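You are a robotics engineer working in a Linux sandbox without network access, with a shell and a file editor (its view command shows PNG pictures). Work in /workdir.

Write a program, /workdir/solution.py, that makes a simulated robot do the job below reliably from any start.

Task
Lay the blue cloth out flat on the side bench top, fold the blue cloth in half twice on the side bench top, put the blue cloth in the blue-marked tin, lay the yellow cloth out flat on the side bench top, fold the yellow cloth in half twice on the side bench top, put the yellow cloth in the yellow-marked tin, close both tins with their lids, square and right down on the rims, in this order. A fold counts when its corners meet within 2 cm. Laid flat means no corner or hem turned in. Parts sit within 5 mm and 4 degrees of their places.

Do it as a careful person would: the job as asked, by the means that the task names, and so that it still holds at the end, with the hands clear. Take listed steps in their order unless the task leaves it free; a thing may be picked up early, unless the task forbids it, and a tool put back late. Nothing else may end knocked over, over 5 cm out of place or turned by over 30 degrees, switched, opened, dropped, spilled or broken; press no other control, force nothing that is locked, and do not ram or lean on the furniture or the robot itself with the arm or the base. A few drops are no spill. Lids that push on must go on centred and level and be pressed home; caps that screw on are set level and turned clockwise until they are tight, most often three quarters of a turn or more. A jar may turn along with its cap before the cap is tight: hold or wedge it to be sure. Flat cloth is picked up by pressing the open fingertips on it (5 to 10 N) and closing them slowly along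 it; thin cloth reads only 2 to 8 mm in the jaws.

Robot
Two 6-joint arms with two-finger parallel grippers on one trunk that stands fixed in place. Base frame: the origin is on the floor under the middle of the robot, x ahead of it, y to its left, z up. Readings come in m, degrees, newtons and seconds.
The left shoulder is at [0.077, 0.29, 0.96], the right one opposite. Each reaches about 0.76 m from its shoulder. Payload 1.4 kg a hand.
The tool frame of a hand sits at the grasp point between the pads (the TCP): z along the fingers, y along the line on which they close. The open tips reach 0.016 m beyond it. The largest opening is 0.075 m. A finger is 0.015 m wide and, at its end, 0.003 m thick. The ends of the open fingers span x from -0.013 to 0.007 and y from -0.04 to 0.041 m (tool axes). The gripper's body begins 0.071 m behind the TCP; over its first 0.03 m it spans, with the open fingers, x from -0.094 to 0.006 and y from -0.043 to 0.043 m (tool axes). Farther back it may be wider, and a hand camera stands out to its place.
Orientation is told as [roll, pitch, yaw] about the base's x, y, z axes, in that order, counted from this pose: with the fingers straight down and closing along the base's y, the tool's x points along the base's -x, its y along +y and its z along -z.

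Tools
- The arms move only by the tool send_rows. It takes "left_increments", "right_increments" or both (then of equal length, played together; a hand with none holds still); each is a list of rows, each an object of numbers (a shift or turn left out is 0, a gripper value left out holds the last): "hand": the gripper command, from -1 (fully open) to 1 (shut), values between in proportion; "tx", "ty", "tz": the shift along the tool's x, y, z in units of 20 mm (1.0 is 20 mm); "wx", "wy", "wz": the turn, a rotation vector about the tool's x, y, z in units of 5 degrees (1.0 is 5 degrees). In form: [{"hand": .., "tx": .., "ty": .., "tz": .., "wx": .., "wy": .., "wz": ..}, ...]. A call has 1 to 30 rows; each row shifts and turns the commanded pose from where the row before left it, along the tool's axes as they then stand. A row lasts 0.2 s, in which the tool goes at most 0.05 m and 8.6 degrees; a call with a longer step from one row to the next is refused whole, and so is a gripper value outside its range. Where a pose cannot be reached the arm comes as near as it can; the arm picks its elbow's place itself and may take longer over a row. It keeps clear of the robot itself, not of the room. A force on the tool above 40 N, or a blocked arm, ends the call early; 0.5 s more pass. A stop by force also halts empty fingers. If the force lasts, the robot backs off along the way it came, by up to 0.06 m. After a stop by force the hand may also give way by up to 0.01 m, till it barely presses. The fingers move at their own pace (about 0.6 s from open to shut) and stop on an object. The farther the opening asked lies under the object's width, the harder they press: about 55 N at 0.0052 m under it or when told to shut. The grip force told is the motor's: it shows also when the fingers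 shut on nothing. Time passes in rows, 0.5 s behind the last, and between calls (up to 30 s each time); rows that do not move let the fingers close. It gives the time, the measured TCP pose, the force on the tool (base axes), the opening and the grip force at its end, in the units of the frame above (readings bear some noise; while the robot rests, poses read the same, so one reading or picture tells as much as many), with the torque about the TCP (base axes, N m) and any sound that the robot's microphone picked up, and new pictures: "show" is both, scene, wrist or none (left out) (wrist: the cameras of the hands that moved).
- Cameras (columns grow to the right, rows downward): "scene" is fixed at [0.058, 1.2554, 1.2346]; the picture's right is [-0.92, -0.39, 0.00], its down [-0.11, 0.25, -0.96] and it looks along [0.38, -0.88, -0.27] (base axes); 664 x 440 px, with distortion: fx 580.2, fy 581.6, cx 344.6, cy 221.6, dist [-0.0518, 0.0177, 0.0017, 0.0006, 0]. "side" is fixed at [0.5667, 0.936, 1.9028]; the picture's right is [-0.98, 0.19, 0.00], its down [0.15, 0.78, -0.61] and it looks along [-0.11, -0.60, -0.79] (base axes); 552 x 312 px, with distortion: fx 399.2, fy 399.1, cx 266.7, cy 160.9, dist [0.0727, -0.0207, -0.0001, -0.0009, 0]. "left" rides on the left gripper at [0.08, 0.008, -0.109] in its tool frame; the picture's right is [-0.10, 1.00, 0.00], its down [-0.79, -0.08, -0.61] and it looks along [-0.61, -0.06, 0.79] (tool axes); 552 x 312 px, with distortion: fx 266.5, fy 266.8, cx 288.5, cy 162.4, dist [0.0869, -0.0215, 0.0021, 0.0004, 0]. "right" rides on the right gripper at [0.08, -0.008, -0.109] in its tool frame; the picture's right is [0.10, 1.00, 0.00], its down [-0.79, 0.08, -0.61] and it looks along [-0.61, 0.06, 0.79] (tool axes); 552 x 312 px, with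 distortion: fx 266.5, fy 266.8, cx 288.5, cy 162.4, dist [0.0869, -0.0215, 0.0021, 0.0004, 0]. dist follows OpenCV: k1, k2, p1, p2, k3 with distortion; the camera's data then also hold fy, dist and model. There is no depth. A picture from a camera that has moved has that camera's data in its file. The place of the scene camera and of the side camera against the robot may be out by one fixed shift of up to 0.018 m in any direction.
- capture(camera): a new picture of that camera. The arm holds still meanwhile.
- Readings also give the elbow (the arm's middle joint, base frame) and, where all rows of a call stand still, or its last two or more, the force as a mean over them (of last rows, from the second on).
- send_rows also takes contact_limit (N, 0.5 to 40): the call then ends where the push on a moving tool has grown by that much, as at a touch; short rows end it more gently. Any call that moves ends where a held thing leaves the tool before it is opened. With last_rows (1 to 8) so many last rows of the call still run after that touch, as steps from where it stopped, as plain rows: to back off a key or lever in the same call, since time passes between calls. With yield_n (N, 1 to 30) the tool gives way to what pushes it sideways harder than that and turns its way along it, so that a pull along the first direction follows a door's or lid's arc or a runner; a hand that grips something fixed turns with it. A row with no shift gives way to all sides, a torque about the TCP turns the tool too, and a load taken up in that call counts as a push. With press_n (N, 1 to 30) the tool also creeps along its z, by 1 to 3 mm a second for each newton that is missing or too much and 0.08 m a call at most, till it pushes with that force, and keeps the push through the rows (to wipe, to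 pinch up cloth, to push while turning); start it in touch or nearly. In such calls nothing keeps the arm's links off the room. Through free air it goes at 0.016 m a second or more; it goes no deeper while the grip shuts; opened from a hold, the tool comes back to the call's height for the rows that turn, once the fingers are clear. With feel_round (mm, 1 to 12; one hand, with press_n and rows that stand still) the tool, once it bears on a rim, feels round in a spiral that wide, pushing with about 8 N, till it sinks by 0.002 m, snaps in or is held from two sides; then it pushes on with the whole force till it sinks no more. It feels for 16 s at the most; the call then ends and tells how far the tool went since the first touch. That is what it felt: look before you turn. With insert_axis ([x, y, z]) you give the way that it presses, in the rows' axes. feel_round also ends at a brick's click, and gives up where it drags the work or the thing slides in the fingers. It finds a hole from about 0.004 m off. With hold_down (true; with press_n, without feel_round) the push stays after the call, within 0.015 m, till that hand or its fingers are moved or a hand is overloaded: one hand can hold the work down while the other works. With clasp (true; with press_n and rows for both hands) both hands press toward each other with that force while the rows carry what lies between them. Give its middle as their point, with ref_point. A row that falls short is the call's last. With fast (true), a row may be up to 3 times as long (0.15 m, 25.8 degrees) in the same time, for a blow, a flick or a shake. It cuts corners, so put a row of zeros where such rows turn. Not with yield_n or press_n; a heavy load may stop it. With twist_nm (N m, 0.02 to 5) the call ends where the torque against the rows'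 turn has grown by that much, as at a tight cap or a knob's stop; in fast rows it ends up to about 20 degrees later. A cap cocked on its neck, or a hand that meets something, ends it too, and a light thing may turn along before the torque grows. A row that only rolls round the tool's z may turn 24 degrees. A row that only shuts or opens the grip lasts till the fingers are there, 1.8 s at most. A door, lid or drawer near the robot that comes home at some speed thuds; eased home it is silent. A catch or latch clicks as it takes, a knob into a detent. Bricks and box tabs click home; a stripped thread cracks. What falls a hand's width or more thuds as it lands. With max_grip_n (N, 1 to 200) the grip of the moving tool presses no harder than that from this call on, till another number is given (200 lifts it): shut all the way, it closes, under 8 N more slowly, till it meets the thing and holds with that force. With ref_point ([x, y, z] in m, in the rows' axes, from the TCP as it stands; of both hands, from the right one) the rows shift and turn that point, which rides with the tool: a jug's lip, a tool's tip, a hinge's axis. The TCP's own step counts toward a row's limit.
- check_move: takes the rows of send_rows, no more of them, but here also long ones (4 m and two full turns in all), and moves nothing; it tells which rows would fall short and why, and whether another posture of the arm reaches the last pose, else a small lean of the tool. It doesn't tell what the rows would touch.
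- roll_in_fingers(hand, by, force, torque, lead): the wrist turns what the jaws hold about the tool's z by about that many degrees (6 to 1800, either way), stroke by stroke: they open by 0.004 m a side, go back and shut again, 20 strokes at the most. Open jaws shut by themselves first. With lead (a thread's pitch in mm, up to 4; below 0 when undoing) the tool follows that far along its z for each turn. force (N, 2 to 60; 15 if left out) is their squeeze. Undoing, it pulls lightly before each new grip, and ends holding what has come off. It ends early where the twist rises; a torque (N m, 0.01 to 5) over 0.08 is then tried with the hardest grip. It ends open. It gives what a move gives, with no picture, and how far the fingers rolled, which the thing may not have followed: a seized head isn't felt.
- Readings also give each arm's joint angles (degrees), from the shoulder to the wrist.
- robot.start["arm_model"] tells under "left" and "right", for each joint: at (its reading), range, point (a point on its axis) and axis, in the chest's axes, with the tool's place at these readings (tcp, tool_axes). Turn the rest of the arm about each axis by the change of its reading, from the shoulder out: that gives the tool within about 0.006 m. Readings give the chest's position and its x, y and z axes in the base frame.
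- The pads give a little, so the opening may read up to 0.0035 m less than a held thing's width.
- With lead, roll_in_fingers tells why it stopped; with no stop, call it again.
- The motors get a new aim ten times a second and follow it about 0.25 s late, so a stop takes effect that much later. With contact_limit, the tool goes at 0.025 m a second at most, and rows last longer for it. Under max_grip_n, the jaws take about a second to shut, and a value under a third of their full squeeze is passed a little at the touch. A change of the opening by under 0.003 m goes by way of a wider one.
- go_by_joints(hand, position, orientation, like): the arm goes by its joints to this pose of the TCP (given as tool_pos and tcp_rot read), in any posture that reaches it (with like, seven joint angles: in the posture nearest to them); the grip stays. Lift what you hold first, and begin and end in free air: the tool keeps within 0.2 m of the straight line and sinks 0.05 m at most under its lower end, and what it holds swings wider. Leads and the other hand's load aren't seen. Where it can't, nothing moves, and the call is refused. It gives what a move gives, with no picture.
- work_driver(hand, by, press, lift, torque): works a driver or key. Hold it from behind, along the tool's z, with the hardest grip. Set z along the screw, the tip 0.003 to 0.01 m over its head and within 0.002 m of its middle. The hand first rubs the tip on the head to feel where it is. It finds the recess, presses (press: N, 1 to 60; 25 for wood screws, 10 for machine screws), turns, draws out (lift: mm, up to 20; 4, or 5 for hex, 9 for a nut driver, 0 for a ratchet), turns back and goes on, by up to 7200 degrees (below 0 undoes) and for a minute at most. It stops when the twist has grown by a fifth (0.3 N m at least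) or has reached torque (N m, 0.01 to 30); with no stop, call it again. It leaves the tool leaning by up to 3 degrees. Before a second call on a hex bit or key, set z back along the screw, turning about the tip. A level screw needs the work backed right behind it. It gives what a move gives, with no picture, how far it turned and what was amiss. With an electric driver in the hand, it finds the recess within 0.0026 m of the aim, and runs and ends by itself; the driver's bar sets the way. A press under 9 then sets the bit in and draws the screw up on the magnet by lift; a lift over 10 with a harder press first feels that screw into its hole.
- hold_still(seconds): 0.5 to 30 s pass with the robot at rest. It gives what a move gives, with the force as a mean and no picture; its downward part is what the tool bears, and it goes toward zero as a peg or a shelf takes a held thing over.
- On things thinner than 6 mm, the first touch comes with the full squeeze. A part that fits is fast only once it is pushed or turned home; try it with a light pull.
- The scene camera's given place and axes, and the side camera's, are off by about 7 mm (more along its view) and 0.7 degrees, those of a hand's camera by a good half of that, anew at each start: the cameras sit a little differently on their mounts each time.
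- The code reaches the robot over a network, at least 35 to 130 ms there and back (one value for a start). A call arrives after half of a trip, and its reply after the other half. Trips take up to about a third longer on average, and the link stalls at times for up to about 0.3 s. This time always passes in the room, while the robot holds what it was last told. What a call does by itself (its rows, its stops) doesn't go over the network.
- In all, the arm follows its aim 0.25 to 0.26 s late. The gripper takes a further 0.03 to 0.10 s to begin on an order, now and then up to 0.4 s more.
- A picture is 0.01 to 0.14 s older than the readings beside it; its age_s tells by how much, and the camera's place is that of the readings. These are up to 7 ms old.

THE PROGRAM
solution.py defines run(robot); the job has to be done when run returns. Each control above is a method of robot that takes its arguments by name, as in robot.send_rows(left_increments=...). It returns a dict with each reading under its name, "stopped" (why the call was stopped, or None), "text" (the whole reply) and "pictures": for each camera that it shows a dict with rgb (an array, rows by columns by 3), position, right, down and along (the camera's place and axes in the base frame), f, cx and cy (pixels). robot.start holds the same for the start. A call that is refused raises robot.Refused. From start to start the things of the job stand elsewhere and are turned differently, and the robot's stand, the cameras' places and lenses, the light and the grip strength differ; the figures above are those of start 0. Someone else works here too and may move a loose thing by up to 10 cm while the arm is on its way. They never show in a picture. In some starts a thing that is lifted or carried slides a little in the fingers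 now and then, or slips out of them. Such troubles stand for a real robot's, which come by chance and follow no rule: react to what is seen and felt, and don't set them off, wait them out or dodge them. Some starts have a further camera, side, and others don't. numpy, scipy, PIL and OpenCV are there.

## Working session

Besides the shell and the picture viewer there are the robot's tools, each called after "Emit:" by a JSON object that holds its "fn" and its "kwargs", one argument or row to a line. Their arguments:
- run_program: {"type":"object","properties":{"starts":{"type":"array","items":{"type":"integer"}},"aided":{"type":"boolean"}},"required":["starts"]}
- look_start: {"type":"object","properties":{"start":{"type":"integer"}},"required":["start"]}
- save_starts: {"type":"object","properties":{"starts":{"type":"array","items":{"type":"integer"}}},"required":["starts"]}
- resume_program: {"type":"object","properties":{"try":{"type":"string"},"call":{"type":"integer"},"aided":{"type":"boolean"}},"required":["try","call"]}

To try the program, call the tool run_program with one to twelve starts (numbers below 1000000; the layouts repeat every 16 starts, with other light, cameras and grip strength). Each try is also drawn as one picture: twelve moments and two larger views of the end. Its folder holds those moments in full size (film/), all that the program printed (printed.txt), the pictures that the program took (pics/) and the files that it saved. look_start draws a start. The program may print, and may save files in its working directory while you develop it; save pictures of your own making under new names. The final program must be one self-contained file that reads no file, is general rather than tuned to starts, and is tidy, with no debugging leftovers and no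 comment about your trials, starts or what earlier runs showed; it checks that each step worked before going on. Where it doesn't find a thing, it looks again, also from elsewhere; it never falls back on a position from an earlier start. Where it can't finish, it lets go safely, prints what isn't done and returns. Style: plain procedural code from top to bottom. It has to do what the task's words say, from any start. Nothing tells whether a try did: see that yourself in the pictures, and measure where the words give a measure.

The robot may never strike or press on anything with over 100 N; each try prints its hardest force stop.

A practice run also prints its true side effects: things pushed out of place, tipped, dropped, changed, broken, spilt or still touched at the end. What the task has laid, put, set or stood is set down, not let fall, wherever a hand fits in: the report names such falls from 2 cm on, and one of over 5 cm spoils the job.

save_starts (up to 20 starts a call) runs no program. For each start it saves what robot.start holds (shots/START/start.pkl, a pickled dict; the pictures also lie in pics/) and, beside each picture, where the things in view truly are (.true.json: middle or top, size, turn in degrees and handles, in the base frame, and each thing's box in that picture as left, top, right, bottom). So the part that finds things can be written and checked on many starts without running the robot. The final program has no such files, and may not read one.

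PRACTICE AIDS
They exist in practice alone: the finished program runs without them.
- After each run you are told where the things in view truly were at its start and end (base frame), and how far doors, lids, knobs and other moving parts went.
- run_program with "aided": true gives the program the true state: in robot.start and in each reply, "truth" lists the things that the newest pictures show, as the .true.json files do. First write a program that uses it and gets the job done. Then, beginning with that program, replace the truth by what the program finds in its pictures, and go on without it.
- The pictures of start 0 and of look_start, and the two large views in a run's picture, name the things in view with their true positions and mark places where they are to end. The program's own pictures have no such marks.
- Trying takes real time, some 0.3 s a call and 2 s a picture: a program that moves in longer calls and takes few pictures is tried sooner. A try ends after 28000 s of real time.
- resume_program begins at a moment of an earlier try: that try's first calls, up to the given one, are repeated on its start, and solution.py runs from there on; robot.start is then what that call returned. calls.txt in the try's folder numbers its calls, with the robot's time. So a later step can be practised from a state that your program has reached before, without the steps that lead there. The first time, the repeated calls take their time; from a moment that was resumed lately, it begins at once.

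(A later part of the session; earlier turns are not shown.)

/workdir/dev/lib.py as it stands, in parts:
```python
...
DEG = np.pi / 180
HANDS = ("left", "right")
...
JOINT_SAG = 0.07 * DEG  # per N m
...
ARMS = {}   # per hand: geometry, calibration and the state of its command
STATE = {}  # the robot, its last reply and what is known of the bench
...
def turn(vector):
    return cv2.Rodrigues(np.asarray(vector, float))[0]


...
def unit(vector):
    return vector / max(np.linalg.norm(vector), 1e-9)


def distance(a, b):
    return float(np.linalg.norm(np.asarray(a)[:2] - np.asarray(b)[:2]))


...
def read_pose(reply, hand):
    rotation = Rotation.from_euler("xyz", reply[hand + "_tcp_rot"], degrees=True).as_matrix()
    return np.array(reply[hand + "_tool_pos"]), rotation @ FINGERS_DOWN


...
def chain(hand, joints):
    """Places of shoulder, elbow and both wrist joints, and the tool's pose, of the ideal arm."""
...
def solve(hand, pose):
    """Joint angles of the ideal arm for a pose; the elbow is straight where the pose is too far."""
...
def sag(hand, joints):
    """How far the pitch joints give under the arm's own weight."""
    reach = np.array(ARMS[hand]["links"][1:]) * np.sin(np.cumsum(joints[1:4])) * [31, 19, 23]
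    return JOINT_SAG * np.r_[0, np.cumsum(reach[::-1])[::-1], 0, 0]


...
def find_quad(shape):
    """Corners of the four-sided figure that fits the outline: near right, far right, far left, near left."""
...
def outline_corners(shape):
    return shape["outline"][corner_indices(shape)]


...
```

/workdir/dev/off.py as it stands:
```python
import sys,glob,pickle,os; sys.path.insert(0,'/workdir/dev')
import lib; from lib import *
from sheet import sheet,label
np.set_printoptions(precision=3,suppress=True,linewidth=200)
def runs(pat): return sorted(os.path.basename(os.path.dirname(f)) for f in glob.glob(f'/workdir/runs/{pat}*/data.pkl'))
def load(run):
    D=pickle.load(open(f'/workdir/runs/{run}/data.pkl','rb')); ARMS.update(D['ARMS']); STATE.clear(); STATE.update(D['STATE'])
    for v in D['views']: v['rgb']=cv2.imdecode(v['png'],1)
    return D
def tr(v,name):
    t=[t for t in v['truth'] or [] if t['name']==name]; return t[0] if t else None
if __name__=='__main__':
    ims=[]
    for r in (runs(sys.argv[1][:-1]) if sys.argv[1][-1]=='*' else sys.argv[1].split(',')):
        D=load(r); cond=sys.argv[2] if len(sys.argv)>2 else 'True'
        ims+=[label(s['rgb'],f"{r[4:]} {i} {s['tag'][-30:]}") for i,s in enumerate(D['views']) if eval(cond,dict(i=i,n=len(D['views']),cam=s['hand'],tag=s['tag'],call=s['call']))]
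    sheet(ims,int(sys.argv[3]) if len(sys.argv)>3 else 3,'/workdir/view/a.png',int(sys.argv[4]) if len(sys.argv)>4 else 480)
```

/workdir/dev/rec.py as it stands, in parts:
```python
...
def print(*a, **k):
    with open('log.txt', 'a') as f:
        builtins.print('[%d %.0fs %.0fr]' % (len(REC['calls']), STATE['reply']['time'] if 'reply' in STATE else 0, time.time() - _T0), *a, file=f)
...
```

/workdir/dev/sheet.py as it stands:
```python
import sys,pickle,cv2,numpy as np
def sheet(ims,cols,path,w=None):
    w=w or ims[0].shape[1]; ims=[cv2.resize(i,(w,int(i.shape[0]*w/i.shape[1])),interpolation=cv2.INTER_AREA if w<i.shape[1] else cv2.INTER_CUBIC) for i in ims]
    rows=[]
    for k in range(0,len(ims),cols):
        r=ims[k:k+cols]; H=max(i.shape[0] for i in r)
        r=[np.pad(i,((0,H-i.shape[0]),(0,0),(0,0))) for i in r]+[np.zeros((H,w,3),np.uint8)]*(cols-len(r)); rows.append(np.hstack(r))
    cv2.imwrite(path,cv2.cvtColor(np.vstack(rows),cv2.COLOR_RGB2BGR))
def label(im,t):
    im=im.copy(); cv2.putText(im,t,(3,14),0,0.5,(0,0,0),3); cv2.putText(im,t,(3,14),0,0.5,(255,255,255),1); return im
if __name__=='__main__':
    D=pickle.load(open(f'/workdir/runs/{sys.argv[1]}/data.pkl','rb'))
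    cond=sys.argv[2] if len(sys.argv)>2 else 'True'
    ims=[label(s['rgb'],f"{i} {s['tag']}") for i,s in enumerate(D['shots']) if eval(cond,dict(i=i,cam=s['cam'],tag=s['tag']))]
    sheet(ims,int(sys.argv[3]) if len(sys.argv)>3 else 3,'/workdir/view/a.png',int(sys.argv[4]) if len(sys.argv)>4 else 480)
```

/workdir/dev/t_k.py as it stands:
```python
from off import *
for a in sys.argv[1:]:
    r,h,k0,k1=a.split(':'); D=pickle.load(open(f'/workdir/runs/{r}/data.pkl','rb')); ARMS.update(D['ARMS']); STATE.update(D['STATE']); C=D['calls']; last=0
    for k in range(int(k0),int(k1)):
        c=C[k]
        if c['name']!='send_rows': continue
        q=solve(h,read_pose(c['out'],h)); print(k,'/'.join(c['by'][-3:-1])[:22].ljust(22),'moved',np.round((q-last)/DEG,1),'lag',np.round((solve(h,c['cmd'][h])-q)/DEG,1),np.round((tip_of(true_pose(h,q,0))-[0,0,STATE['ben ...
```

```bash
cd /workdir/dev; cat > t_m.py <<'E'
from off import *
rows=[]
for r in runs('080'):
    D=pickle.load(open(f'/workdir/runs/{r}/data.pkl','rb')); ARMS.update(D['ARMS']); STATE.update(D['STATE']); C=D['calls']
    for hi,h in enumerate(HANDS):
        last=None
        for c in C:
            if c['name'] not in('send_rows','go_by_joints'): continue
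            q=solve(h,read_pose(c['out'],h))
            if last is not None and c['name']=='send_rows' and not c['out']['stopped'] and c['by'][-2]=='travel' and np.abs(q-last).max()>.02:
                lag=solve(h,c['cmd'][h])-q
                rows.append(np.r_[int(r.split('start')[1]),hi,q,q-last,lag,sag(h,q)/JOINT_SAG])
            last=q
np.save('/tmp/lag.npy',rows)
E
python3 t_m.py; cat > t_n.py <<'E'
import numpy as np
np.set_printoptions(precision=2,suppress=True,linewidth=200)
R=np.load('/tmp/lag.npy'); DEG=np.pi/180; print(R.shape)
q,dq,lag,T=R[:,2:8],R[:,8:14],R[:,14:20]/DEG,R[:,20:26]
for j in range(6):
    print('joint',j)
    out=[]
    for s in np.unique(R[:,0]):
      for h in (0,1):
        m=(R[:,0]==s)&(R[:,1]==h)&(np.abs(dq[:,j])>3*DEG)&(np.abs(lag).max(1)<6)
        g=np.sign(dq[m,j]); t=T[m,j]-T[:,j].mean()
        A=np.c_[np.ones(m.sum()),g,t,g*t]; x=np.linalg.lstsq(A,lag[m,j],rcond=None)[0]; out.append(np.r_[x,(A@x-lag[m,j]).std(),m.sum()])
    out=np.array(out)
    for h in (0,1): print(' hand',h,'mean',out[h::2].mean(0),'sd',out[h::2].std(0),'T',T[:,j].mean().round(1),T[:,j].std().round(1))
E
python3 t_n.py; python3 t_k.py 080_start6:left:266:300
```

```text
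(1873, 26)
joint 0
 hand 0 mean [ 0.02  0.25  0.    0.    0.32 90.67] sd [0.2  0.08 0.   0.   0.11 4.9 ] T 0.0 0.0
 hand 1 mean [-0.16  0.26  0.    0.    0.33 37.5 ] sd [0.12 0.05 0.   0.   0.09 4.09] T 0.0 0.0
joint 1
 hand 0 mean [-0.23  1.17 -0.04  0.1   0.52 90.  ] sd [0.37 0.09 0.05 0.04 0.19 4.85] T 8.0 2.4
 hand 1 mean [ 0.    1.07  0.01  0.09  0.53 37.5 ] sd [0.27 0.15 0.05 0.05 0.26 4.23] T 8.0 2.4
joint 2
 hand 0 mean [-0.12  0.95  0.05 -0.01  0.64 91.42] sd [0.52 0.11 0.2  0.25 0.31 4.27] T 4.7 0.5
 hand 1 mean [-0.19  1.01  0.02  0.22  0.62 36.33] sd [0.2  0.13 0.24 0.35 0.2  4.31] T 4.7 0.5
joint 3
 hand 0 mean [-0.01  0.8  -0.03  0.15  0.57 90.33] sd [0.26 0.08 0.31 0.17 0.11 4.03] T 0.2 0.3
 hand 1 mean [ 0.02  0.87  0.16  0.4   0.48 35.08] sd [0.19 0.14 0.3  0.34 0.1  2.56] T 0.2 0.3
joint 4
 hand 0 mean [ 0.06  0.82  0.    0.    0.39 83.5 ] sd [0.2  0.07 0.   0.   0.13 4.05] T 0.0 0.0
 hand 1 mean [-0.03  0.86  0.    0.    0.38 25.25] sd [0.12 0.09 0.   0.   0.12 4.3 ] T 0.0 0.0
joint 5
 hand 0 mean [-0.15  0.98  0.    0.    0.71 93.75] sd [0.11 0.07 0.   0.   0.15 4.66] T 0.0 0.0
 hand 1 mean [-0.3   1.37  0.    0.    0.91 34.08] sd [0.15 0.2  0.   0.   0.17 4.01] T 0.0 0.0
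266 approach/move          moved [-52.9  53.3  53.1  70.5  -7.8 -51.6] lag [-0.3 -1.8  0.5 -0.2 -0.5 -1. ] [336. -77.  56.]
268 <genexpr>/approach     moved [ 4.4  7.4 -6.7 -0.3  0.9  5. ] lag [-0.1  0.8  0.5 -1.2  0.5  0.2] [373. -64.  25.]
269 settle/move            moved [-1.1  0.1  0.1 -1.1 -0.1 -0.1] lag [-0.3  0.7  0.5 -1.3 -0.3 -0.5] [369. -73.  24.]
270 settle/move            moved [ 0.7 -0.1  0.1 -0.8 -0.6 -0.6] lag [ 0.3 -0.1  0.2 -0.5 -0.4 -0.6] [377. -71.  24.]
271 settle/move            moved [ 0.   0.1 -0.2  0.9  0.7  0.7] lag [ 0.3 -0.7 -0.6  0.5  0.6  0.3] [373. -69.  24.]
272 pinch/shut_on          moved [-0.1  1.9  1.3 -4.  -0.2 -0.1] lag [ 0.3  3.9  1.8 -1.1 -0.4 -0.4] [375. -71.   3.]
273 pinch/shut_on          moved [ 0.   1.8 -3.5  6.7 -4.9  0.2] lag [ 0.9  1.4  2.2 -0.  -1.3  0.7] [376. -48.   3.]
275 shut_on/move           moved [ 0.1 -0.7 -0.6  1.4  0.1  0.2] lag [ 0.3 -2.  -0.9  0.7 -0.2  0.3] [376. -48.  12.]
277 scoop/carry            moved [  6.6 -22.   25.5  -9.5   6.    6.3] lag [ 0.3 -1.3  0.   0.   0.7  0.3] [373.   7.  78.]
280 second_fold/carry      moved [ 34.    2.8  31.4 -35.1  50.2  30.1] lag [ 0.3  0.7 -0.2 -1.6  1.   0.2] [372. 126.  12.]
281 second_fold/move       moved [-0.  -1.2 -0.   0.6  0.1 -0. ] lag [ 0.3 -2.   0.6 -0.1  0.8  0.3] [374. 125.  19.]
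282 second_fold/carry      moved [-15.7  -8.1 -14.6  30.4 -42.9 -11.7] lag [-0.5  0.9 -1.1  1.9 -2.  -1.7] [372. 141.  61.]
284 brush/move             moved [-8.7  1.6 -2.2  1.7 -1.6 -8.9] lag [-0.1  0.9 -1.1  0.8 -0.4 -1.1] [349.  92.  59.]
285 second_fold/brush      moved [  9.    2.7  11.1 -13.6  -0.3   8.4] lag [-0.   1.5  0.9 -1.3 -0.4 -0. ] [353. 158.   3.]
286 rise/move              moved [ 0.3 -6.4 -2.5  7.4 -0.1  0.1] lag [ 0.2 -1.5 -0.5  1.2 -0.3  0.2] [361. 157.  49.]
288 rise/move              moved [ 0.  -3.5 -1.6  4.9  0.   0. ] lag [ 0.2 -1.2 -0.9  1.6 -0.3  0.2] [360. 157.  76.]
289 put_down/travel        moved [ -8.6  15.8 -25.4  11.1   0.6  -7.5] lag [-0.4  1.6 -1.7  2.3  0.5 -1.6] [393.  70.  71.]
290 put_down/move          moved [-0.3  5.9  1.6 -5.8 -0.3 -1.3] lag [-0.1  0.9  0.8 -0.7 -0.5 -0.8] [389.  70.  22.]
291 settle/move            moved [ 0.5 -0.9  0.7 -1.8 -0.3  1.2] lag [ 0.5 -1.7  1.  -0.7 -0.4  0.5] [398.  72.  24.]
292 second_fold/put_down   moved [ 0.5  2.5  1.1 -2.9  1.1  0.3] lag [ 0.1  2.   1.4 -1.8 -0.4 -0. ] [395.  74.   3.]
293 second_fold/move       moved [-10.7  10.6 -21.8   8.2  -0.4 -10.6] lag [-0.5  2.7 -0.9 -0.9 -0.2 -1.2] [392. -32.   3.]
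295 rise/move              moved [ 0.8 -7.7 -1.5  7.   0.2  0.6] lag [ 0.1 -2.7  0.4  0.6  0.7  0.2] [399. -30.  72.]
296 set_down/release       moved [-0.  -0.2 -0.1  0.4  0.1  0.1] lag [ 0.1 -2.5  0.5  0.2  0.6  0.1] [398. -30.  75.]
297 park/travel            moved [ 0.   0.  -0.1  0.   0.   0. ] lag [ 0.1 -2.5  0.6  0.2  0.6  0.1] [398. -30.  75.]
298 views_of/travel        moved [-32.8 -28.2  29.7   3.2 -37.9  86.3] lag [-0.6 -1.5  1.   0.4 -0.9  0.2] [292.   2. 212.]
```

```bash
cd /workdir/dev; grep -n "regain\|adrift" p*.py; sed -n '/^def calibrate/,$p' p2_vision.py; cat > t_o.py <<'E'
from off import *
F=np.array([.25,1.15,.95,.8,.8,1.])*DEG
for r in runs('080')[:7]:
    D=pickle.load(open(f'/workdir/runs/{r}/data.pkl','rb')); ARMS.update(D['ARMS']); STATE.update(D['STATE']); C=D['calls']
    for hi,h in enumerate(HANDS[:1]):
        last=None; segs=[[]]
        for k,c in enumerate(C):
            if c['name'] not in('send_rows','go_by_joints'): continue
            q=solve(h,read_pose(c['out'],h))
            if c['name']=='go_by_joints' or c['out']['stopped']: segs.append([])
            if last is not None and c['name']=='send_rows' and not c['out']['stopped'] and c['by'][-2]=='travel' and np.abs(q-last).max()>.02 and C[min(k+1,len(C)-1)]['name']=='capture':
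                segs[-1].append((c['cmd'][h],q,q-last,k))
            last=q
        for s in segs:
            if len(s)<15: continue
            def res(x):
                R=turn(x[:3]); return np.concatenate([(solve(h,(R@(c[0]-[.3,.13,1])+[.3,.13,1]+x[3:6],R@c[1]))-q-x[6:12]*np.sign(d))*(np.abs(d)>3*DEG) for c,q,d,k in s])/DEG
            x0=np.r_[np.zeros(6),F]; x=least_squares(res,x0,loss='soft_l1',f_scale=.3,x_scale=.01).x
            print(r[4:],h,s[0][3],s[-1][3],len(s),'rot',np.round(x[:3]/DEG,1),'sh',np.round(x[3:6]*1e3),'F',np.round(x[6:]/DEG,2),'res',res(x0).reshape(-1,6).std(0).round(2),res(x).reshape(-1,6).std(0).round(2))
E
python3 t_o.py
```

```text
p1_arm.py:124:            command=read_pose(robot.start, hand), bias=np.zeros(6), going=np.zeros(6), gap=OPEN, adrift=False)
p1_arm.py:264:        arm.update(command=pose, bias=np.zeros(6), going=np.zeros(6), adrift=True)
p1_arm.py:362:def regain(hand):
p1_arm.py:371:    arm.update(command=(position, rotation), going=np.zeros(6), adrift=False)
p1_arm.py:379:        if ARMS[hand]["adrift"]:
p1_arm.py:380:            regain(hand)
def calibrate():
    """Look at the bench from many postures and work out the errors of joints and cameras."""
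    rng = np.random.default_rng(0)
    views = []
    for yaw, out, lean in ((0, 0.24, -9), (-35, 0.24, 0), (-15, 0.32, 0), (0, 0.24, -18), (-55, 0.3, 0), (30, 0.26, 0), (0, 0.3, 15)):
        travel({hand: within_reach(hand, (ARMS[hand]["base"] + np.r_[toward(SIDE[hand] * yaw * DEG / 2) * out, 0.02],
                                          attitude(SIDE[hand] * yaw * DEG, lean * DEG))) for hand in HANDS}, rest=2)
        views += [look(hand) for hand in HANDS]
        note_labels(views[-2:])
        if len(STATE["tins"]) == 2 and len(views) >= 4:
            break
    if len(STATE["tins"]) < 2:
        return False
    for _ in range(3):
        tins = np.mean(list(STATE["tins"].values()), axis=0)
        for hand in HANDS:
            park([OTHER[hand]])
            targets = tins + ([[0, 0.06], [-0.03, 0.2], [0, 0.32]] if hand == "left" else [[0, 0], [0.05, 0.05], [-0.03, 0.2]])
            for pose in calibration_poses(hand, targets, 13, rng):
                travel({hand: pose}, rest=3)
                views.append(look(hand))
        tips = {hand: find_fingertips(hand, [view for view in views if view["hand"] == hand]) for hand in HANDS}
        if fit_views(views, tips):
            STATE["survey"] = views
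            return True
        views = []
    return False


def fit_views(views, tips):
    """Calibrate roughly on the labels, then finely on the wood grain."""
    for _ in range(2):
        sightings = note_labels(views)
        if len(sightings) < 10:
            return False
        adjust(views, tips, sightings, [0.003, 0.003])
    for search in (6, 4, 3):
        note_labels(views)
        sightings, heights = match_patches(views, np.mean(list(STATE["tins"].values()), axis=0) + [0, 0.2], search)
        if len(sightings) < 100:
            return False
        misfit = adjust(views, tips, sightings, heights)
    note_labels(views)
    print(f"calibrated on {len(sightings)} sightings, misfit {misfit:.2f}, bench top at {STATE['bench_z']:.3f}")  #DEV
    return misfit < 0.8

start0 left 3 77 22 rot [0.  0.1 0.1] sh [-1.  1.  0.] F [0.31 1.05 0.94 0.61 0.68 0.64] res [0.21 0.3  0.25 0.29 0.2  0.34] [0.2  0.26 0.24 0.24 0.18 0.17]
start0 left 398 534 20 rot [ 0.2  0.1 -0.1] sh [-0.  0.  0.] F [0.26 1.08 0.83 0.6  0.68 0.77] res [0.23 0.21 0.38 0.34 0.25 0.3 ] [0.21 0.17 0.35 0.27 0.22 0.16]
start11 left 3 77 23 rot [0.1 0.3 0.2] sh [-1.  1. -1.] F [0.09 1.09 0.94 0.66 0.84 0.67] res [0.3  0.27 0.4  0.36 0.22 0.32] [0.22 0.25 0.35 0.27 0.17 0.21]
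start11 left 118 376 36 rot [ 1.1  0.4 -0.7] sh [ 0.  2. -7.] F [0.26 1.16 0.9  0.53 0.84 0.78] res [0.18 0.51 0.72 0.65 0.38 0.36] [0.14 0.47 0.44 0.4  0.18 0.17]
start14 left 3 80 24 rot [-0.   0.  -0.1] sh [-0.  1. -0.] F [0.16 1.07 0.95 0.78 0.81 0.67] res [0.19 0.25 0.27 0.27 0.18 0.32] [0.16 0.2  0.23 0.28 0.17 0.13]
start14 left 172 301 20 rot [ 0.6 -1.7 -0.4] sh [-1. -1.  1.] F [0.18 1.11 0.81 0.59 0.78 0.7 ] res [0.34 0.39 0.3  0.37 0.45 0.46] [0.14 0.13 0.15 0.23 0.15 0.18]
start14 left 479 588 15 rot [ 0.2  0.3 -0.2] sh [-1. -0. -0.] F [0.22 1.21 1.01 0.86 0.84 0.72] res [0.15 0.25 0.21 0.24 0.12 0.28] [0.12 0.25 0.16 0.17 0.1  0.12]
start15 left 3 77 22 rot [0.1 0.1 0.1] sh [-1.  1. -0.] F [0.14 1.02 0.98 0.76 0.8  0.67] res [0.23 0.23 0.26 0.23 0.18 0.28] [0.19 0.19 0.19 0.21 0.16 0.18]
start15 left 157 342 26 rot [ 0.2  0.1 -0. ] sh [-1. -1. -0.] F [0.15 1.15 0.89 0.63 0.81 0.74] res [0.2  0.29 0.27 0.35 0.18 0.29] [0.16 0.3  0.26 0.29 0.16 0.13]
start15 left 384 478 16 rot [ 0.9  0.4 -0.5] sh [ 1.  2. -5.] F [0.11 1.22 0.95 0.68 0.79 0.78] res [0.23 0.45 0.66 0.47 0.25 0.32] [0.13 0.32 0.33 0.24 0.2  0.14]
start17 left 3 80 24 rot [ 0.1 -0.  -0. ] sh [-1.  0.  0.] F [0.19 1.14 0.85 0.87 0.83 0.71] res [0.2  0.24 0.41 0.23 0.16 0.24] [0.19 0.23 0.39 0.26 0.16 0.1 ]
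start17 left 205 418 31 rot [ 0.7  2.4 -1.3] sh [ -8.  -1. -11.] F [0.33 1.2  0.88 0.79 0.77 0.69] res [0.41 0.49 0.98 0.62 0.53 0.44] [0.19 0.24 0.28 0.23 0.17 0.19]
start24 left 3 77 22 rot [-0.   0.2  0. ] sh [-1.  0. -1.] F [0.16 0.88 0.8  0.79 0.82 0.65] res [0.27 0.43 0.38 0.36 0.17 0.31] [0.24 0.31 0.3  0.37 0.15 0.19]
start24 left 277 405 20 rot [-0.2 -1.2 -0.6] sh [-2.  0.  4.] F [0.21 1.16 0.87 0.68 0.76 0.72] res [0.28 0.48 0.38 0.3  0.38 0.37] [0.16 0.27 0.3  0.26 0.18 0.14]
start26 left 3 354 58 rot [ 0.1  0.2 -0.1] sh [-0.  1.  0.] F [0.29 1.19 0.88 0.65 0.74 0.72] res [0.2  0.28 0.41 0.46 0.2  0.34] [0.19 0.27 0.38 0.42 0.15 0.22]
```

```bash
cd /workdir/dev; python3 t_j.py 080; cat > t_o.py <<'E'
from off import *
F=np.array([.2,1.13,.92,.68,.79,.7])*DEG
for r in runs('080'):
    D=pickle.load(open(f'/workdir/runs/{r}/data.pkl','rb')); ARMS.update(D['ARMS']); STATE.update(D['STATE']); C=D['calls']
    for hi,h in enumerate(HANDS[:1]):
        last=None; segs=[[]]; heads=[None]
        for k,c in enumerate(C):
            if c['name'] not in('send_rows','go_by_joints'): continue
            q=solve(h,read_pose(c['out'],h))
            if (c['name']=='go_by_joints' and np.abs(C[k+1]['cmd'][h][0]-c['cmd'][h][0]).max()>0) or c['out']['stopped']: segs.append([]); heads.append((k,q,last))
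            if last is not None and c['name']=='send_rows' and not c['out']['stopped'] and c['by'][-2]=='travel' and np.abs(q-last).max()>.02 and C[min(k+1,len(C)-1)]['name']=='capture':
                segs[-1].append((c['cmd'][h],q,q-last,k))
            last=q
        for s,hd in zip(segs,heads):
            if len(s)<8 or not hd: continue
            tf=lambda x,c:(turn(x[:3])@(c[0]-[.3,.13,1])+[.3,.13,1]+x[3:6],turn(x[:3])@c[1])
            def res(x): return np.concatenate([(solve(h,tf(x,c))-q-F*np.sign(d))*(np.abs(d)>3*DEG) for c,q,d,k in s])/DEG
            x=least_squares(res,np.zeros(6),loss='soft_l1',f_scale=.3,x_scale=.01).x
            k,q,goal=hd
            print(r[4:],C[k]['name'][:2],k,len(s),'true-goal',np.round((solve(h,tf(x,chain(h,goal)[1]))-goal)/DEG,1),'read-goal',np.round((q-goal)/DEG,1),res(x).std().round(2))
E
python3 t_o.py
```

```text
011 b way -1.2 far -1.0 q0 [2,0] q3 [7,1] track [12,5] cmd [6,-8,5] cuts 0
014 b way -0.5 far -2.6 q0 [-3,-3] q3 [-1,-4] track [-3,2] cmd [6,0,-2] cuts 1
015 b way -0.2 far -0.2 q0 [-1,0] q3 [0,-3] track [5,3] cmd [4,-1,-2] cuts 0
017 y way -0.8 far 0.2 q0 [-2,-4] q3 [1,-1] track [8,13] cmd [21,2,9] cuts 0
024 y way 0.2 far 3.7 q0 [-4,-3] q3 [-5,4] track [0,2] cmd [4,-2,-3] cuts 0
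026 y way -2.2 far -4.0 q0 [-12,-10] q3 [-3,5] track [1,-1] cmd [2,3,-9] cuts 2
028 y way 0.9 far 1.9 q0 [-7,-6] q3 [-11,-18] track [2,3] cmd [-2,1,-5] cuts 0
053 y way 0.6 far -0.5 q0 [-4,-8] q3 [-6,-3] track [6,2] cmd [3,1,-7] cuts 0
06 b way -1.1 far -0.6 q0 [-3,-2] q3 [2,3] track [0,0] cmd [4,-1,-2] cuts 0
06 b way -1.5 far -2.2 q0 [-4,-11] q3 [2,8] track [-1,6] cmd [5,-1,-5] cuts 1
09 b way -2.6 far -3.7 q0 [-6,-21] q3 [5,-15] track [-6,0] cmd [0,0,-2] cuts 0
start0 go 224 12 true-goal [-0.  -0.   0.2 -0.1 -0.2  0. ] read-goal [-0.1 -0.1 -0.2  0.5 -0.2 -0. ] 0.2
start0 go 397 20 true-goal [-0.  -0.1 -0.   0.4 -0.1  0.2] read-goal [-0.2  0.1 -0.  -0.  -0.1 -0.1] 0.25
start11 se 89 36 true-goal [-0.5  0.8 -0.5 -0.3 -1.1  0.4] read-goal [ 0.  -0.   0.2 -0.1  0.   0.1] 0.33
start11 se 503 10 true-goal [-0.1 -1.3  1.2 -0.8 -1.  -0.6] read-goal [ 0.  -0.1  0.1 -0.2  0.1 -0. ] 0.36
start14 se 141 20 true-goal [-0.1 -0.9 -0.3 -0.3 -0.9  0.3] read-goal [-0.  -0.1  0.1 -0.1 -0.  -0. ] 0.17
start14 go 478 15 true-goal [-0.1 -0.1  0.4 -0.  -0.1  0.1] read-goal [-0.1 -0.3  0.   0.3 -0.  -0. ] 0.18
start15 go 156 26 true-goal [-0.1 -0.1  0.3 -0.1 -0.2 -0. ] read-goal [-0.2 -0.  -0.2  0.5  0.   0.1] 0.23
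start15 se 359 16 true-goal [-0.3  0.9 -0.6 -0.2 -0.9  0.4] read-goal [-0.1  0.   0.1 -0.  -0.1 -0.1] 0.25
start15 se 490 10 true-goal [-0.2  1.7 -0.4 -0.6 -1.3 -0. ] read-goal [ 0.  -0.1  0.1 -0.1  0.   0. ] 0.22
start17 se 177 31 true-goal [-0.9  1.3  0.7 -0.  -1.4  0.6] read-goal [-0.1  0.1  0.  -0.  -0.   0.1] 0.23
start17 go 490 10 true-goal [0.1 0.  0.1 0.1 0.  0.1] read-goal [-0.1  0.1  0.  -0.1 -0.  -0. ] 0.2
start24 go 102 12 true-goal [-0.1 -0.1  0.2  0.1 -0.  -0.2] read-goal [ 0.1 -0.1  0.   0.3  0.1 -0.1] 0.22
start24 se 260 20 true-goal [-0.2 -1.1 -0.   0.   0.   0.5] read-goal [ 0.   0.   0.  -0.1  0.1  0. ] 0.23
start24 go 440 11 true-goal [-0.   0.2 -0.1  0.2 -0.1 -0.1] read-goal [-0.1 -0.1 -0.   0.2  0.   0. ] 0.25
start26 go 388 11 true-goal [-0.1 -0.   0.2 -0.1 -0.1 -0.2] read-goal [ 0.2  0.2 -0.2  0.7  0.  -0.1] 0.21
start26 se 467 10 true-goal [-0.3 -1.6 -0.3  0.3  0.1  0.2] read-goal [-0.1 -0.  -0.1 -0.1 -0.  -0. ] 0.25
start28 go 149 15 true-goal [-0.  -0.1  0.1  0.  -0.   0.1] read-goal [ 0.1 -0.1 -0.3  0.5  0.   0. ] 0.24
start28 go 278 30 true-goal [-0.  -0.2  0.4 -0.1 -0.  -0.1] read-goal [ 0.  -0.1 -0.   0.2 -0.  -0.1] 0.27
start28 go 506 15 true-goal [-0.1  0.1  0.1  0.  -0.1 -0. ] read-goal [ 0.2 -0.1 -0.   0.5  0.   0.1] 0.32
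start4 go 153 50 true-goal [ 0.   0.1 -0.2  0.2  0.   0.1] read-goal [-0.2 -0.1 -0.3  0.8 -0.  -0.1] 0.33
start53 go 255 30 true-goal [ 0.   0.1  0.1  0.1 -0.1  0. ] read-goal [-0.1 -0.3  0.2  0.3  0.   0. ] 0.33
start6 go 347 10 true-goal [ 0.   0.2 -0.1  0.   0.   0. ] read-goal [-0.1 -0.2 -0.   0.6  0.   0.1] 0.38
start6 go 479 10 true-goal [-0.1  0.1  0.2  0.  -0.1  0. ] read-goal [ 0.   0.  -0.5  0.9 -0.1  0. ] 0.25
start9 se 179 40 true-goal [-0.2  1.6 -1.1  0.5 -0.5 -1.1] read-goal [-0.  0.  0.  0. -0. -0.] 0.25
```

```bash
cd /workdir/dev; cat t_i.py | tail -12; python3 t_i.py 080,079; python3 t_g.py 080,079 2>&1 | tail -40
```

```text
from off import *
for r in sum([runs(p) for p in sys.argv[1].split(',')],[]):
    D=pickle.load(open(f'/workdir/runs/{r}/data.pkl','rb')); V=D['views']; on=0
    I=lambda v:str(np.round(v*1e3).astype(int).tolist()).replace(' ','')
    for v in V:
        t=v['colour'] and tr(v,v['colour']+' cloth')
        if not t: continue
        c=np.array(t['own_corners'])-[0,0,.73]
        if v['tag']=='fold1': o=np.argsort(-c[:,1]); b=c[o[:2]].mean(0); w=unit(b-c[o[2:]].mean(0)); M=turn(UP*(heading(w)-np.pi/2)); print('\n'+r[2]+r[9:],v['colour'][0],'%.0f'%(heading(w)/DEG-90),end=' '); on=1
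        if on and v['tag'] in('pinched','peeled','off','fold2'):
            print(v['tag'][:2],I(((c[o[:2]].mean(0)-b)@M)[:2]),*([I((c[o[2:]].mean(0)-b)@M)] if v['tag'] in('peeled','off','fold2') else []),end=' '); on=v['tag']!='fold2'

011 b -0 pi [-1,-4] pe [0,-4] [2,-168,81] of [1,-2] [13,0,16] fo [0,-3] [12,6,6] 
014 b 1 pi [0,1] pe [1,2] [-3,-158,73] of [3,7] [-2,-16,16] fo [2,7] [-3,-5,12] 
014 y 3 
015 b 0 pi [1,0] pe [0,0] [4,-162,77] of [2,2] [7,-5,14] fo [1,2] [7,2,10] 
017 y 1 pi [0,0] pe [0,0] [5,-160,71] of [1,2] [11,-2,15] fo [1,2] [12,9,10] 
024 y -5 pi [-4,-5] pe [-2,-2] [3,-153,80] of [-2,13] [7,4,19] fo [-3,14] [6,12,9] 
026 y 3 pi [-2,-3] pe [-2,-3] [1,-185,34] pi [-1,-3] pe [4,9] [-4,-147,77] of [5,15] [2,-24,29] fo [5,17] [8,8,3] 
028 y 0 
028 y -1 pi [-1,-2] pe [-1,-2] [4,-155,87] of [-1,-2] [8,-34,23] fo [-2,-5] [4,-23,9] 
053 y -0 pi [1,1] pe [5,9] [11,-156,87] of [6,17] [9,1,13] fo [6,17] [8,2,11] 
06 b 1 pi [0,-5] pe [8,11] [11,-158,96] of [20,23] [15,6,13] fo [20,23] [14,11,6] 
06 b -0 pi [-1,0] pe [-1,0] [15,-152,97] of [-5,4] [8,6,0] fo [-5,4] [4,8,1] 
09 b 1 pi [-3,-5] pe [-2,-3] [4,-156,76] of [0,2] [-3,-12,18] fo [0,2] [-7,-2,11] 
913 b -0 pi [-2,-5] pe [0,-1] [1,-160,80] of [3,8] [1,-3,16] fo [3,8] [2,4,12] 
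913 y -0 pi [0,-3] pe [4,6] [5,-153,80] of [11,20] [2,2,15] fo [11,21] [2,5,10] 
916 y 3 pi [0,-1] pe [0,-2] [9,-149,85] of [0,-1] [19,-6,10] fo [0,3] [7,9,2] 
918 y -1 pi [-1,-4] pe [-1,-4] [2,-157,75] of [0,4] [3,-12,17] fo [-1,4] [-2,-2,10] 
919 y 0 pi [0,2] pe [0,2] [20,-161,91] of [0,4] [12,-15,9] fo [-1,4] [11,-15,8] 
92 b 1 pi [-1,-3] pe [-1,-3] [-5,-168,76] of [0,0] [-9,-10,13] fo [0,0] [-10,-5,6] 
939 b 1 pi [-3,-1] pe [-3,-1] [-1,-194,33] of [0,5] [-23,-81,7] fo [-1,5] [-24,-74,6] 
94 b -3 pi [-2,-5] pe [-2,-5] [9,-156,94] of [-2,-4] [-10,2,16] fo [-3,-4] [-9,4,16] 
97 b -1 pi [-6,-10] pe [-5,-9] [3,-150,77] of [-5,6] [-14,-10,16] fo [-5,7] [-18,1,9] 
011 b z [1,1,1,1] top-bot L [-6,-5,0] R [-6,0,0] F2 [[-2,-5,1],[-5,-6,1],[8,5,5],[11,2,8]] 
014 b z [1,1,1,1] top-bot L [-8,3,2] R [-7,-1,0] F2 [[1,7,1],[-5,11,3],[-9,-4,15],[-4,-4,13]] 
014 y z [1,1,1,8] top-bot L [-1,-3,0] R [-16,3,0] 
015 b z [2,2,1,11] top-bot L [-1,-2,3] R [-7,2,0] F2 [[0,1,1],[0,2,6],[4,4,10],[9,-1,15]] 
017 y z [1,1,1,1] top-bot L [-3,-1,0] R [-8,5,-1] F2 [[-1,2,3],[-1,2,4],[7,9,15],[14,8,14]] 
024 y z [5,1,1,8] top-bot L [-11,9,0] R [-5,4,0] F2 [[-8,13,1],[-7,25,1],[1,22,12],[2,10,12]] 
026 y z [6,1,1,11] top-bot L [0,-17,1] R [4,-24,0] F2 [[6,17,1],[2,0,1],[18,5,3],[-3,-5,6]] 
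028 y z [3,1,1,12] top-bot L [-14,-4,0] R [-14,2,0] 
028 y z [1,1,1,11] top-bot L [7,-12,1] R [-8,-4,0] F2 [[-2,-2,1],[4,-19,2],[1,-22,12],[13,-37,8]] 
053 y z [14,1,1,6] top-bot L [-6,0,0] R [-7,-1,0] F2 [[6,16,1],[1,17,1],[8,16,13],[3,-13,11]] 
06 b z [1,1,30,1] top-bot L [-1,-6,1] R [-8,-4,16] F2 [[21,23,1],[17,17,2],[15,16,3],[11,1,12]] 
06 b z [1,1,6,2] top-bot L [-6,-11,-3] R [9,-9,14] F2 [[-4,3,3],[-11,-6,1],[10,10,3],[-8,-6,3]] 
09 b z [7,1,1,4] top-bot L [-9,-4,0] R [6,20,0] F2 [[-1,1,1],[-9,-2,1],[-10,-4,11],[-13,-5,13]] 
913 b z [8,1,1,2] top-bot L [-5,-1,1] R [-4,6,1] F2 [[2,7,1],[0,8,1],[-1,5,13],[0,1,14]] 
913 y z [4,1,1,5] top-bot L [-8,5,0] R [-6,4,0] F2 [[10,20,1],[4,27,1],[0,14,7],[-3,1,14]] 
916 y z [1,1,9,1] top-bot L [-3,0,0] R [-9,3,8] F2 [[-1,2,1],[-3,3,1],[3,20,1],[8,-1,4]] 
918 y z [1,1,1,4] top-bot L [-7,-4,-1] R [-4,0,0] F2 [[-3,3,4],[-6,1,4],[-5,-1,19],[-7,-7,13]] 
919 y z [5,1,3,11] top-bot L [-4,-1,2] R [-20,-15,1] F2 [[-1,4,1],[-5,2,1],[7,4,6],[11,-34,13]] 
92 b z [3,5,1,1] top-bot L [-6,-5,5] R [-1,2,0] F2 [[-1,-1,1],[-4,-4,3],[-11,-5,11],[-15,-10,8]] 
939 b z [1,2,1,1] top-bot L [-2,-10,0] R [9,-3,0] F2 [[1,4,2],[-5,-4,3],[4,-13,17],[-52,-145,1]] 
94 b z [1,1,1,1] top-bot L [-17,-7,0] R [-5,0,0] F2 [[-3,-3,1],[-20,-11,1],[-13,9,21],[-22,-8,12]] 
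97 b z [1,1,1,1] top-bot L [-14,5,-3] R [-2,2,0] F2 [[-3,5,5],[-21,14,2],[-21,10,25],[-29,-3,12]] 
```

```bash
cd /workdir/dev; grep -h -E "(drawn|stowed|laid back) |left behind" ../runs/07[6-9]_*/log.txt ../runs/080_*/log.txt | sed -E 's/^\[[^]]*\] //; s/ at \[[^]]*\]//; s/ top.*//' | awk '/^drawn/{printf "\n%s",$0; on=1; next} on&&/left behind/{printf " LB%s/%s",$3,$4; next} on{printf "\n   %s",$0}' | head -90; cat > t_p.py <<'E'
from off import *
E=[]
for r in sum([runs(p) for p in sys.argv[1].split(',')],[]):
    D=pickle.load(open(f'/workdir/runs/{r}/data.pkl','rb')); V=D['views']; ARMS.update(D['ARMS']); STATE.update(D['STATE']); C=D['calls']
    if 'fix' not in D['STATE']: continue
    R,tt=STATE['fix']
    for v in V:
        t=v['colour'] and tr(v,v['colour']+' cloth')
        if not t or v['tag']!='fold1': continue
        c=np.array(t['own_corners'])[:,:2]@R.T+tt; o=np.argsort(-c[:,1]); b=c[o[:2]].mean(0); e=c[o[2:]].mean(0)
        M=[n for n in (int(f.split('_')[-1][:-4]) for f in glob.glob(f'/workdir/runs/{r}/mark_*')) if n>v['call']]
        if not M or max(distance(*c[o[:2]]),distance(*c[o[2:]]))>.02: continue
        sh=pickle.load(open(f'/workdir/runs/{r}/mark_{min(M)}.pkl','rb'))['STATE']['shape']; q=find_quad(sh); oc=outline_corners(sh); way=unit(q[3]-q[0]); W=np.c_[[way[1],-way[0]],way]
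        def box(k,rad):
            P=sh['outline'][np.linalg.norm(sh['outline']-oc[k],axis=1)<rad]@W; return W@[P[:,0].min(),P[:,1].max() if k else P[:,1].min()]
        row=[]
        for p0,p3 in ((q[0],q[3]),(oc[0],oc[3]),(box(0,.025),box(3,.025)),(box(0,.04),box(3,.04))):
            a,bb=(p0-e)@W*1e3,(p3-b)@W*1e3; row+=[bb[0]-a[0],bb[1]+a[1]]
        E.append(row)
E=np.array(E); print(len(E),E.mean(0).round(1),E.std(0).round(1))
E
python3 t_p.py 079,080
```

```text
drawn all 21 [[-3,3,1],[10,-9,10],[-1,3,7],[-6,4,6]]
   stowed all 16 [[0,3,5],[4,-8,15],[-1,3,9],[-3,3,6]]
drawn all 16 [[2,-6,1],[4,4,7],[-5,8,1],[-1,-5,3]]
   stowed all 44 [[-15,-17,6],[15,15,9],[11,19,5],[-11,-18,14]]
drawn all 13 [[1,1,1],[1,-5,13],[2,0,5],[-3,3,5]]
   stowed all 17 [[3,3,5],[-3,-6,19],[1,0,12],[-1,4,8]] LB0/176
drawn all 15 [[0,-5,14],[-1,-1,13],[0,3,1],[2,2,1]] LB0/176
   stowed all 18 [[-2,-5,20],[-1,-2,19],[0,3,5],[3,3,5]] LB0/176
drawn all 30 [[-3,-1,7],[-6,-14,14],[8,4,1],[2,11,1]] LB0/176
drawn all 22 [[-2,-4,1],[-5,-4,1],[1,14,1],[6,-7,5]] LB0/176
   stowed all 27 [[8,-6,4],[10,-8,5],[-13,6,5],[-5,8,7]] LB0/176
drawn all 17 [[0,3,3],[0,-1,19],[-2,-6,12],[3,4,3]] LB0/176
   stowed all 13 [[3,2,7],[-3,-1,14],[-4,-4,13],[4,3,6]] LB0/176
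drawn all 42 [[-3,10,1],[8,-28,13],[4,10,6],[-8,8,1]] LB0/176
   stowed all 29 [[1,8,5],[-1,-19,18],[3,4,7],[-4,7,5]] LB0/176
drawn all 19 [[-8,-5,8],[-3,0,11],[3,2,3],[7,4,1]] LB0/176
   stowed all 18 [[-3,8,13],[-5,1,12],[2,-5,5],[6,-5,4]] LB49/127
drawn pairs 11 [344,91,2]+[-7,-8,1] 149 [285,-61,1]+[61,135,16] LB0/176
drawn all 29 [[-8,-5,11],[1,12,21],[-5,-8,1],[11,0,1]] LB0/176
   stowed all 44 [[-9,14,33],[0,12,26],[0,-13,5],[9,-14,5]] LB0/176
drawn all 29 [[-12,-9,11],[-2,2,25],[-2,7,2],[15,-1,5]] LB0/176
   stowed all 27 [[-7,0,15],[-5,5,17],[-2,3,5],[15,-9,6]] LB0/264
drawn all 18 [[-5,-4,1],[7,3,9],[5,6,5],[-8,-5,1]] LB264/0
   laid back all 24 [[-8,-4,1],[10,5,8],[8,5,1],[-11,-5,1]] LB0/264
drawn all 20 [[0,9,3],[6,4,1],[-1,-6,13],[-5,-6,15]] LB0/264
   stowed all 16 [[3,4,10],[6,1,8],[-3,-3,18],[-5,-2,19]] LB0/264
drawn all 16 [[-3,0,1],[-3,1,6],[0,2,10],[5,-3,15]] LB264/0
   laid back all 27 [[-7,-4,1],[3,6,1],[1,1,21],[4,-3,26]] LB0/264
   stowed all 23 [[-9,-1,5],[1,1,12],[6,0,16],[3,0,25]] LB0/264
drawn all 20 [[-6,-3,4],[2,4,14],[10,3,14],[-6,-4,3]] LB0/264
drawn all 21 [[4,-8,13],[-5,-4,1],[-3,8,1],[5,4,13]] LB237/27
   laid back pairs 20 [337,154,1]+[0,-20,1] 27 [349,-67,1]+[7,-26,0] LB0/264
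drawn all 24 [[1,12,1],[-9,-9,5],[13,1,3],[-5,-4,1]] LB0/264
drawn all 39 [[-6,18,1],[0,1,2],[-3,-2,11],[10,-17,9]] LB0/264
drawn all 31 [[2,7,1],[-4,-22,10],[4,7,13],[-3,8,1]] LB0/264
drawn all 27 [[5,10,1],[-5,-14,12],[-2,1,4],[1,3,2]] LB0/264
drawn all 26 [[-2,3,3],[-8,-6,1],[13,10,3],[-4,-7,3]] LB0/264
drawn all 18 [[-5,-2,13],[-1,-2,11],[-1,0,1],[7,3,1]]18 [ 0.7 -6.2 -0.2 -6.1  0.  -5.4  0.  -4.9] [ 3.9 10.9  4.3 10.1  3.5  9.5  3.8  8.4]
```

```bash
cd /workdir/dev; tail -8 t_h.py; python3 t_h.py 079,080 r
```

```text
                o=C[j]['out']
                if C[j]['name']!='send_rows': continue
                p=true_pose(h,solve(h,read_pose(o,h)),0); g=o[h+'_finger_gap']; y=p[1][:,1]*SIDE[h]; t=tip_of(p)-[0,0,STATE['bench_z']]
                if j==k-1: o0=t+y*g/2; s+=' x%.2f lean%.0f'%(t[0],np.arccos(-p[1][2,2])/DEG); continue
                a,b=t-y*g/2,t+y*g/2
                if 'carry' in C[j]['by']: s+=' => %.1f'%(g*1e3); break
                s+=' | g%.1f o%.1f i%.1f@%.0f F%.0f,%.0f'%(g*1e3,a[2]*1e3,b[2]*1e3,(b-o0)[1]*SIDE[h]*1e3,o[h+'_contact_force'][1]*SIDE[h],o[h+'_contact_force'][2])
            print(s)
913 x0.39 lean6 | g52.6 o-1.8 i-0.4@2 F-1,15 | g27.3 o0.9 i3.2@2 F2,3 | g26.9 o-2.2 i0.6@1 F3,12 | g6.2 o-0.4 i0.4@9 F-5,12 | g2.7 o6.0 i6.3@6 F-1,-0 => 2.7
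916 x0.39 lean21 | g52.9 o-0.9 i1.2@1 F-0,12 | g17.0 o1.3 i3.3@-3 F-1,2 | g17.3 o0.1 i1.9@1 F-4,10 | g2.2 o1.4 i1.7@2 F-5,11 | g2.1 o7.9 i8.2@3 F-0,-1 => 2.1
918 x0.39 lean6 | g52.6 o-2.8 i-1.6@2 F-1,13 | g28.1 o-1.1 i1.5@4 F-1,3 | g27.7 o-1.9 i0.6@3 F0,9 | g17.5 o-0.4 i1.6@3 F2,1 | g17.2 o-2.8 i-0.7@0 F1,12 | g8.2 o-1.5 i-0.4@10 F-5,11 | g7.4 o5.8 i6.8@9 F1,-1 | g3.9 o10.6 i11.1@5 F0,-0
919 x0.39 lean18 | g53.0 o-0.0 i1.7@1 F1,15 | g5.0 o2.2 i2.8@-1 F-4,10 | g5.0 o2.2 i2.8@-1 F-6,11 | g4.0 o14.3 i14.8@2 F-0,0 => 4.0
92 x0.39 lean9 | g52.8 o-4.1 i-2.1@2 F1,13 | g13.5 o-0.3 i1.4@2 F-0,1 | g11.7 o-2.2 i-0.8@3 F-3,10 | g2.9 o-1.2 i-0.8@5 F-5,10 | g2.6 o7.3 i7.6@5 F0,0 => 2.6
94 x0.39 lean24 | g52.8 o-1.5 i-0.0@2 F-2,12 | g2.6 o0.6 i1.0@6 F-5,10 | g2.6 o0.6 i1.0@6 F-5,10 | g2.4 o11.2 i11.5@4 F1,-1 => 2.4
97 x0.38 lean12 | g52.9 o-1.0 i0.4@-0 F-2,16 | g6.4 o2.1 i2.8@-3 F-0,4 | g6.2 o0.7 i1.4@-3 F-2,10 | g2.7 o0.7 i1.0@-2 F-4,11 | g2.7 o12.4 i12.7@-1 F-0,-0 => 2.7
011 x0.39 lean9 | g52.9 o2.4 i4.0@3 F-3,16 | g30.9 o3.9 i5.9@2 F-0,3 | g30.9 o2.0 i4.7@0 F2,15 | g20.4 o3.9 i5.9@-6 F-1,4 | g20.7 o2.8 i4.9@-5 F-4,13 | g6.5 o5.3 i6.0@-4 F-1,4 | g6.1 o4.4 i5.0@-2 F-3,12 | g2.0 o4.5 i4.7@-2 F-4,12
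014 x0.38 lean24 | g52.7 o-3.3 i-1.9@0 F-4,14 | g13.9 o2.2 i4.0@3 F2,1 | g14.0 o-2.5 i-0.8@-1 F-1,13 | g3.4 o-1.1 i-0.7@4 F-5,11 | g3.2 o10.1 i10.5@-0 F0,-1 => 3.2
015 x0.39 lean15 | g52.9 o-2.2 i-0.7@4 F-1,12 | g17.2 o0.0 i2.0@1 F1,1 | g17.0 o-1.6 i0.4@-1 F2,9 | g2.5 o-0.1 i0.3@2 F-4,12 | g2.5 o8.0 i8.3@3 F0,-1 => 2.5
015 x0.39 lean12 | g58.9 o-2.8 i-0.8@2 F0,15 | g7.2 o-0.8 i0.2@4 F-4,10 | g7.2 o-0.7 i0.3@5 F-5,12 | g3.2 o4.6 i5.0@6 F-0,-2 => 3.2
```

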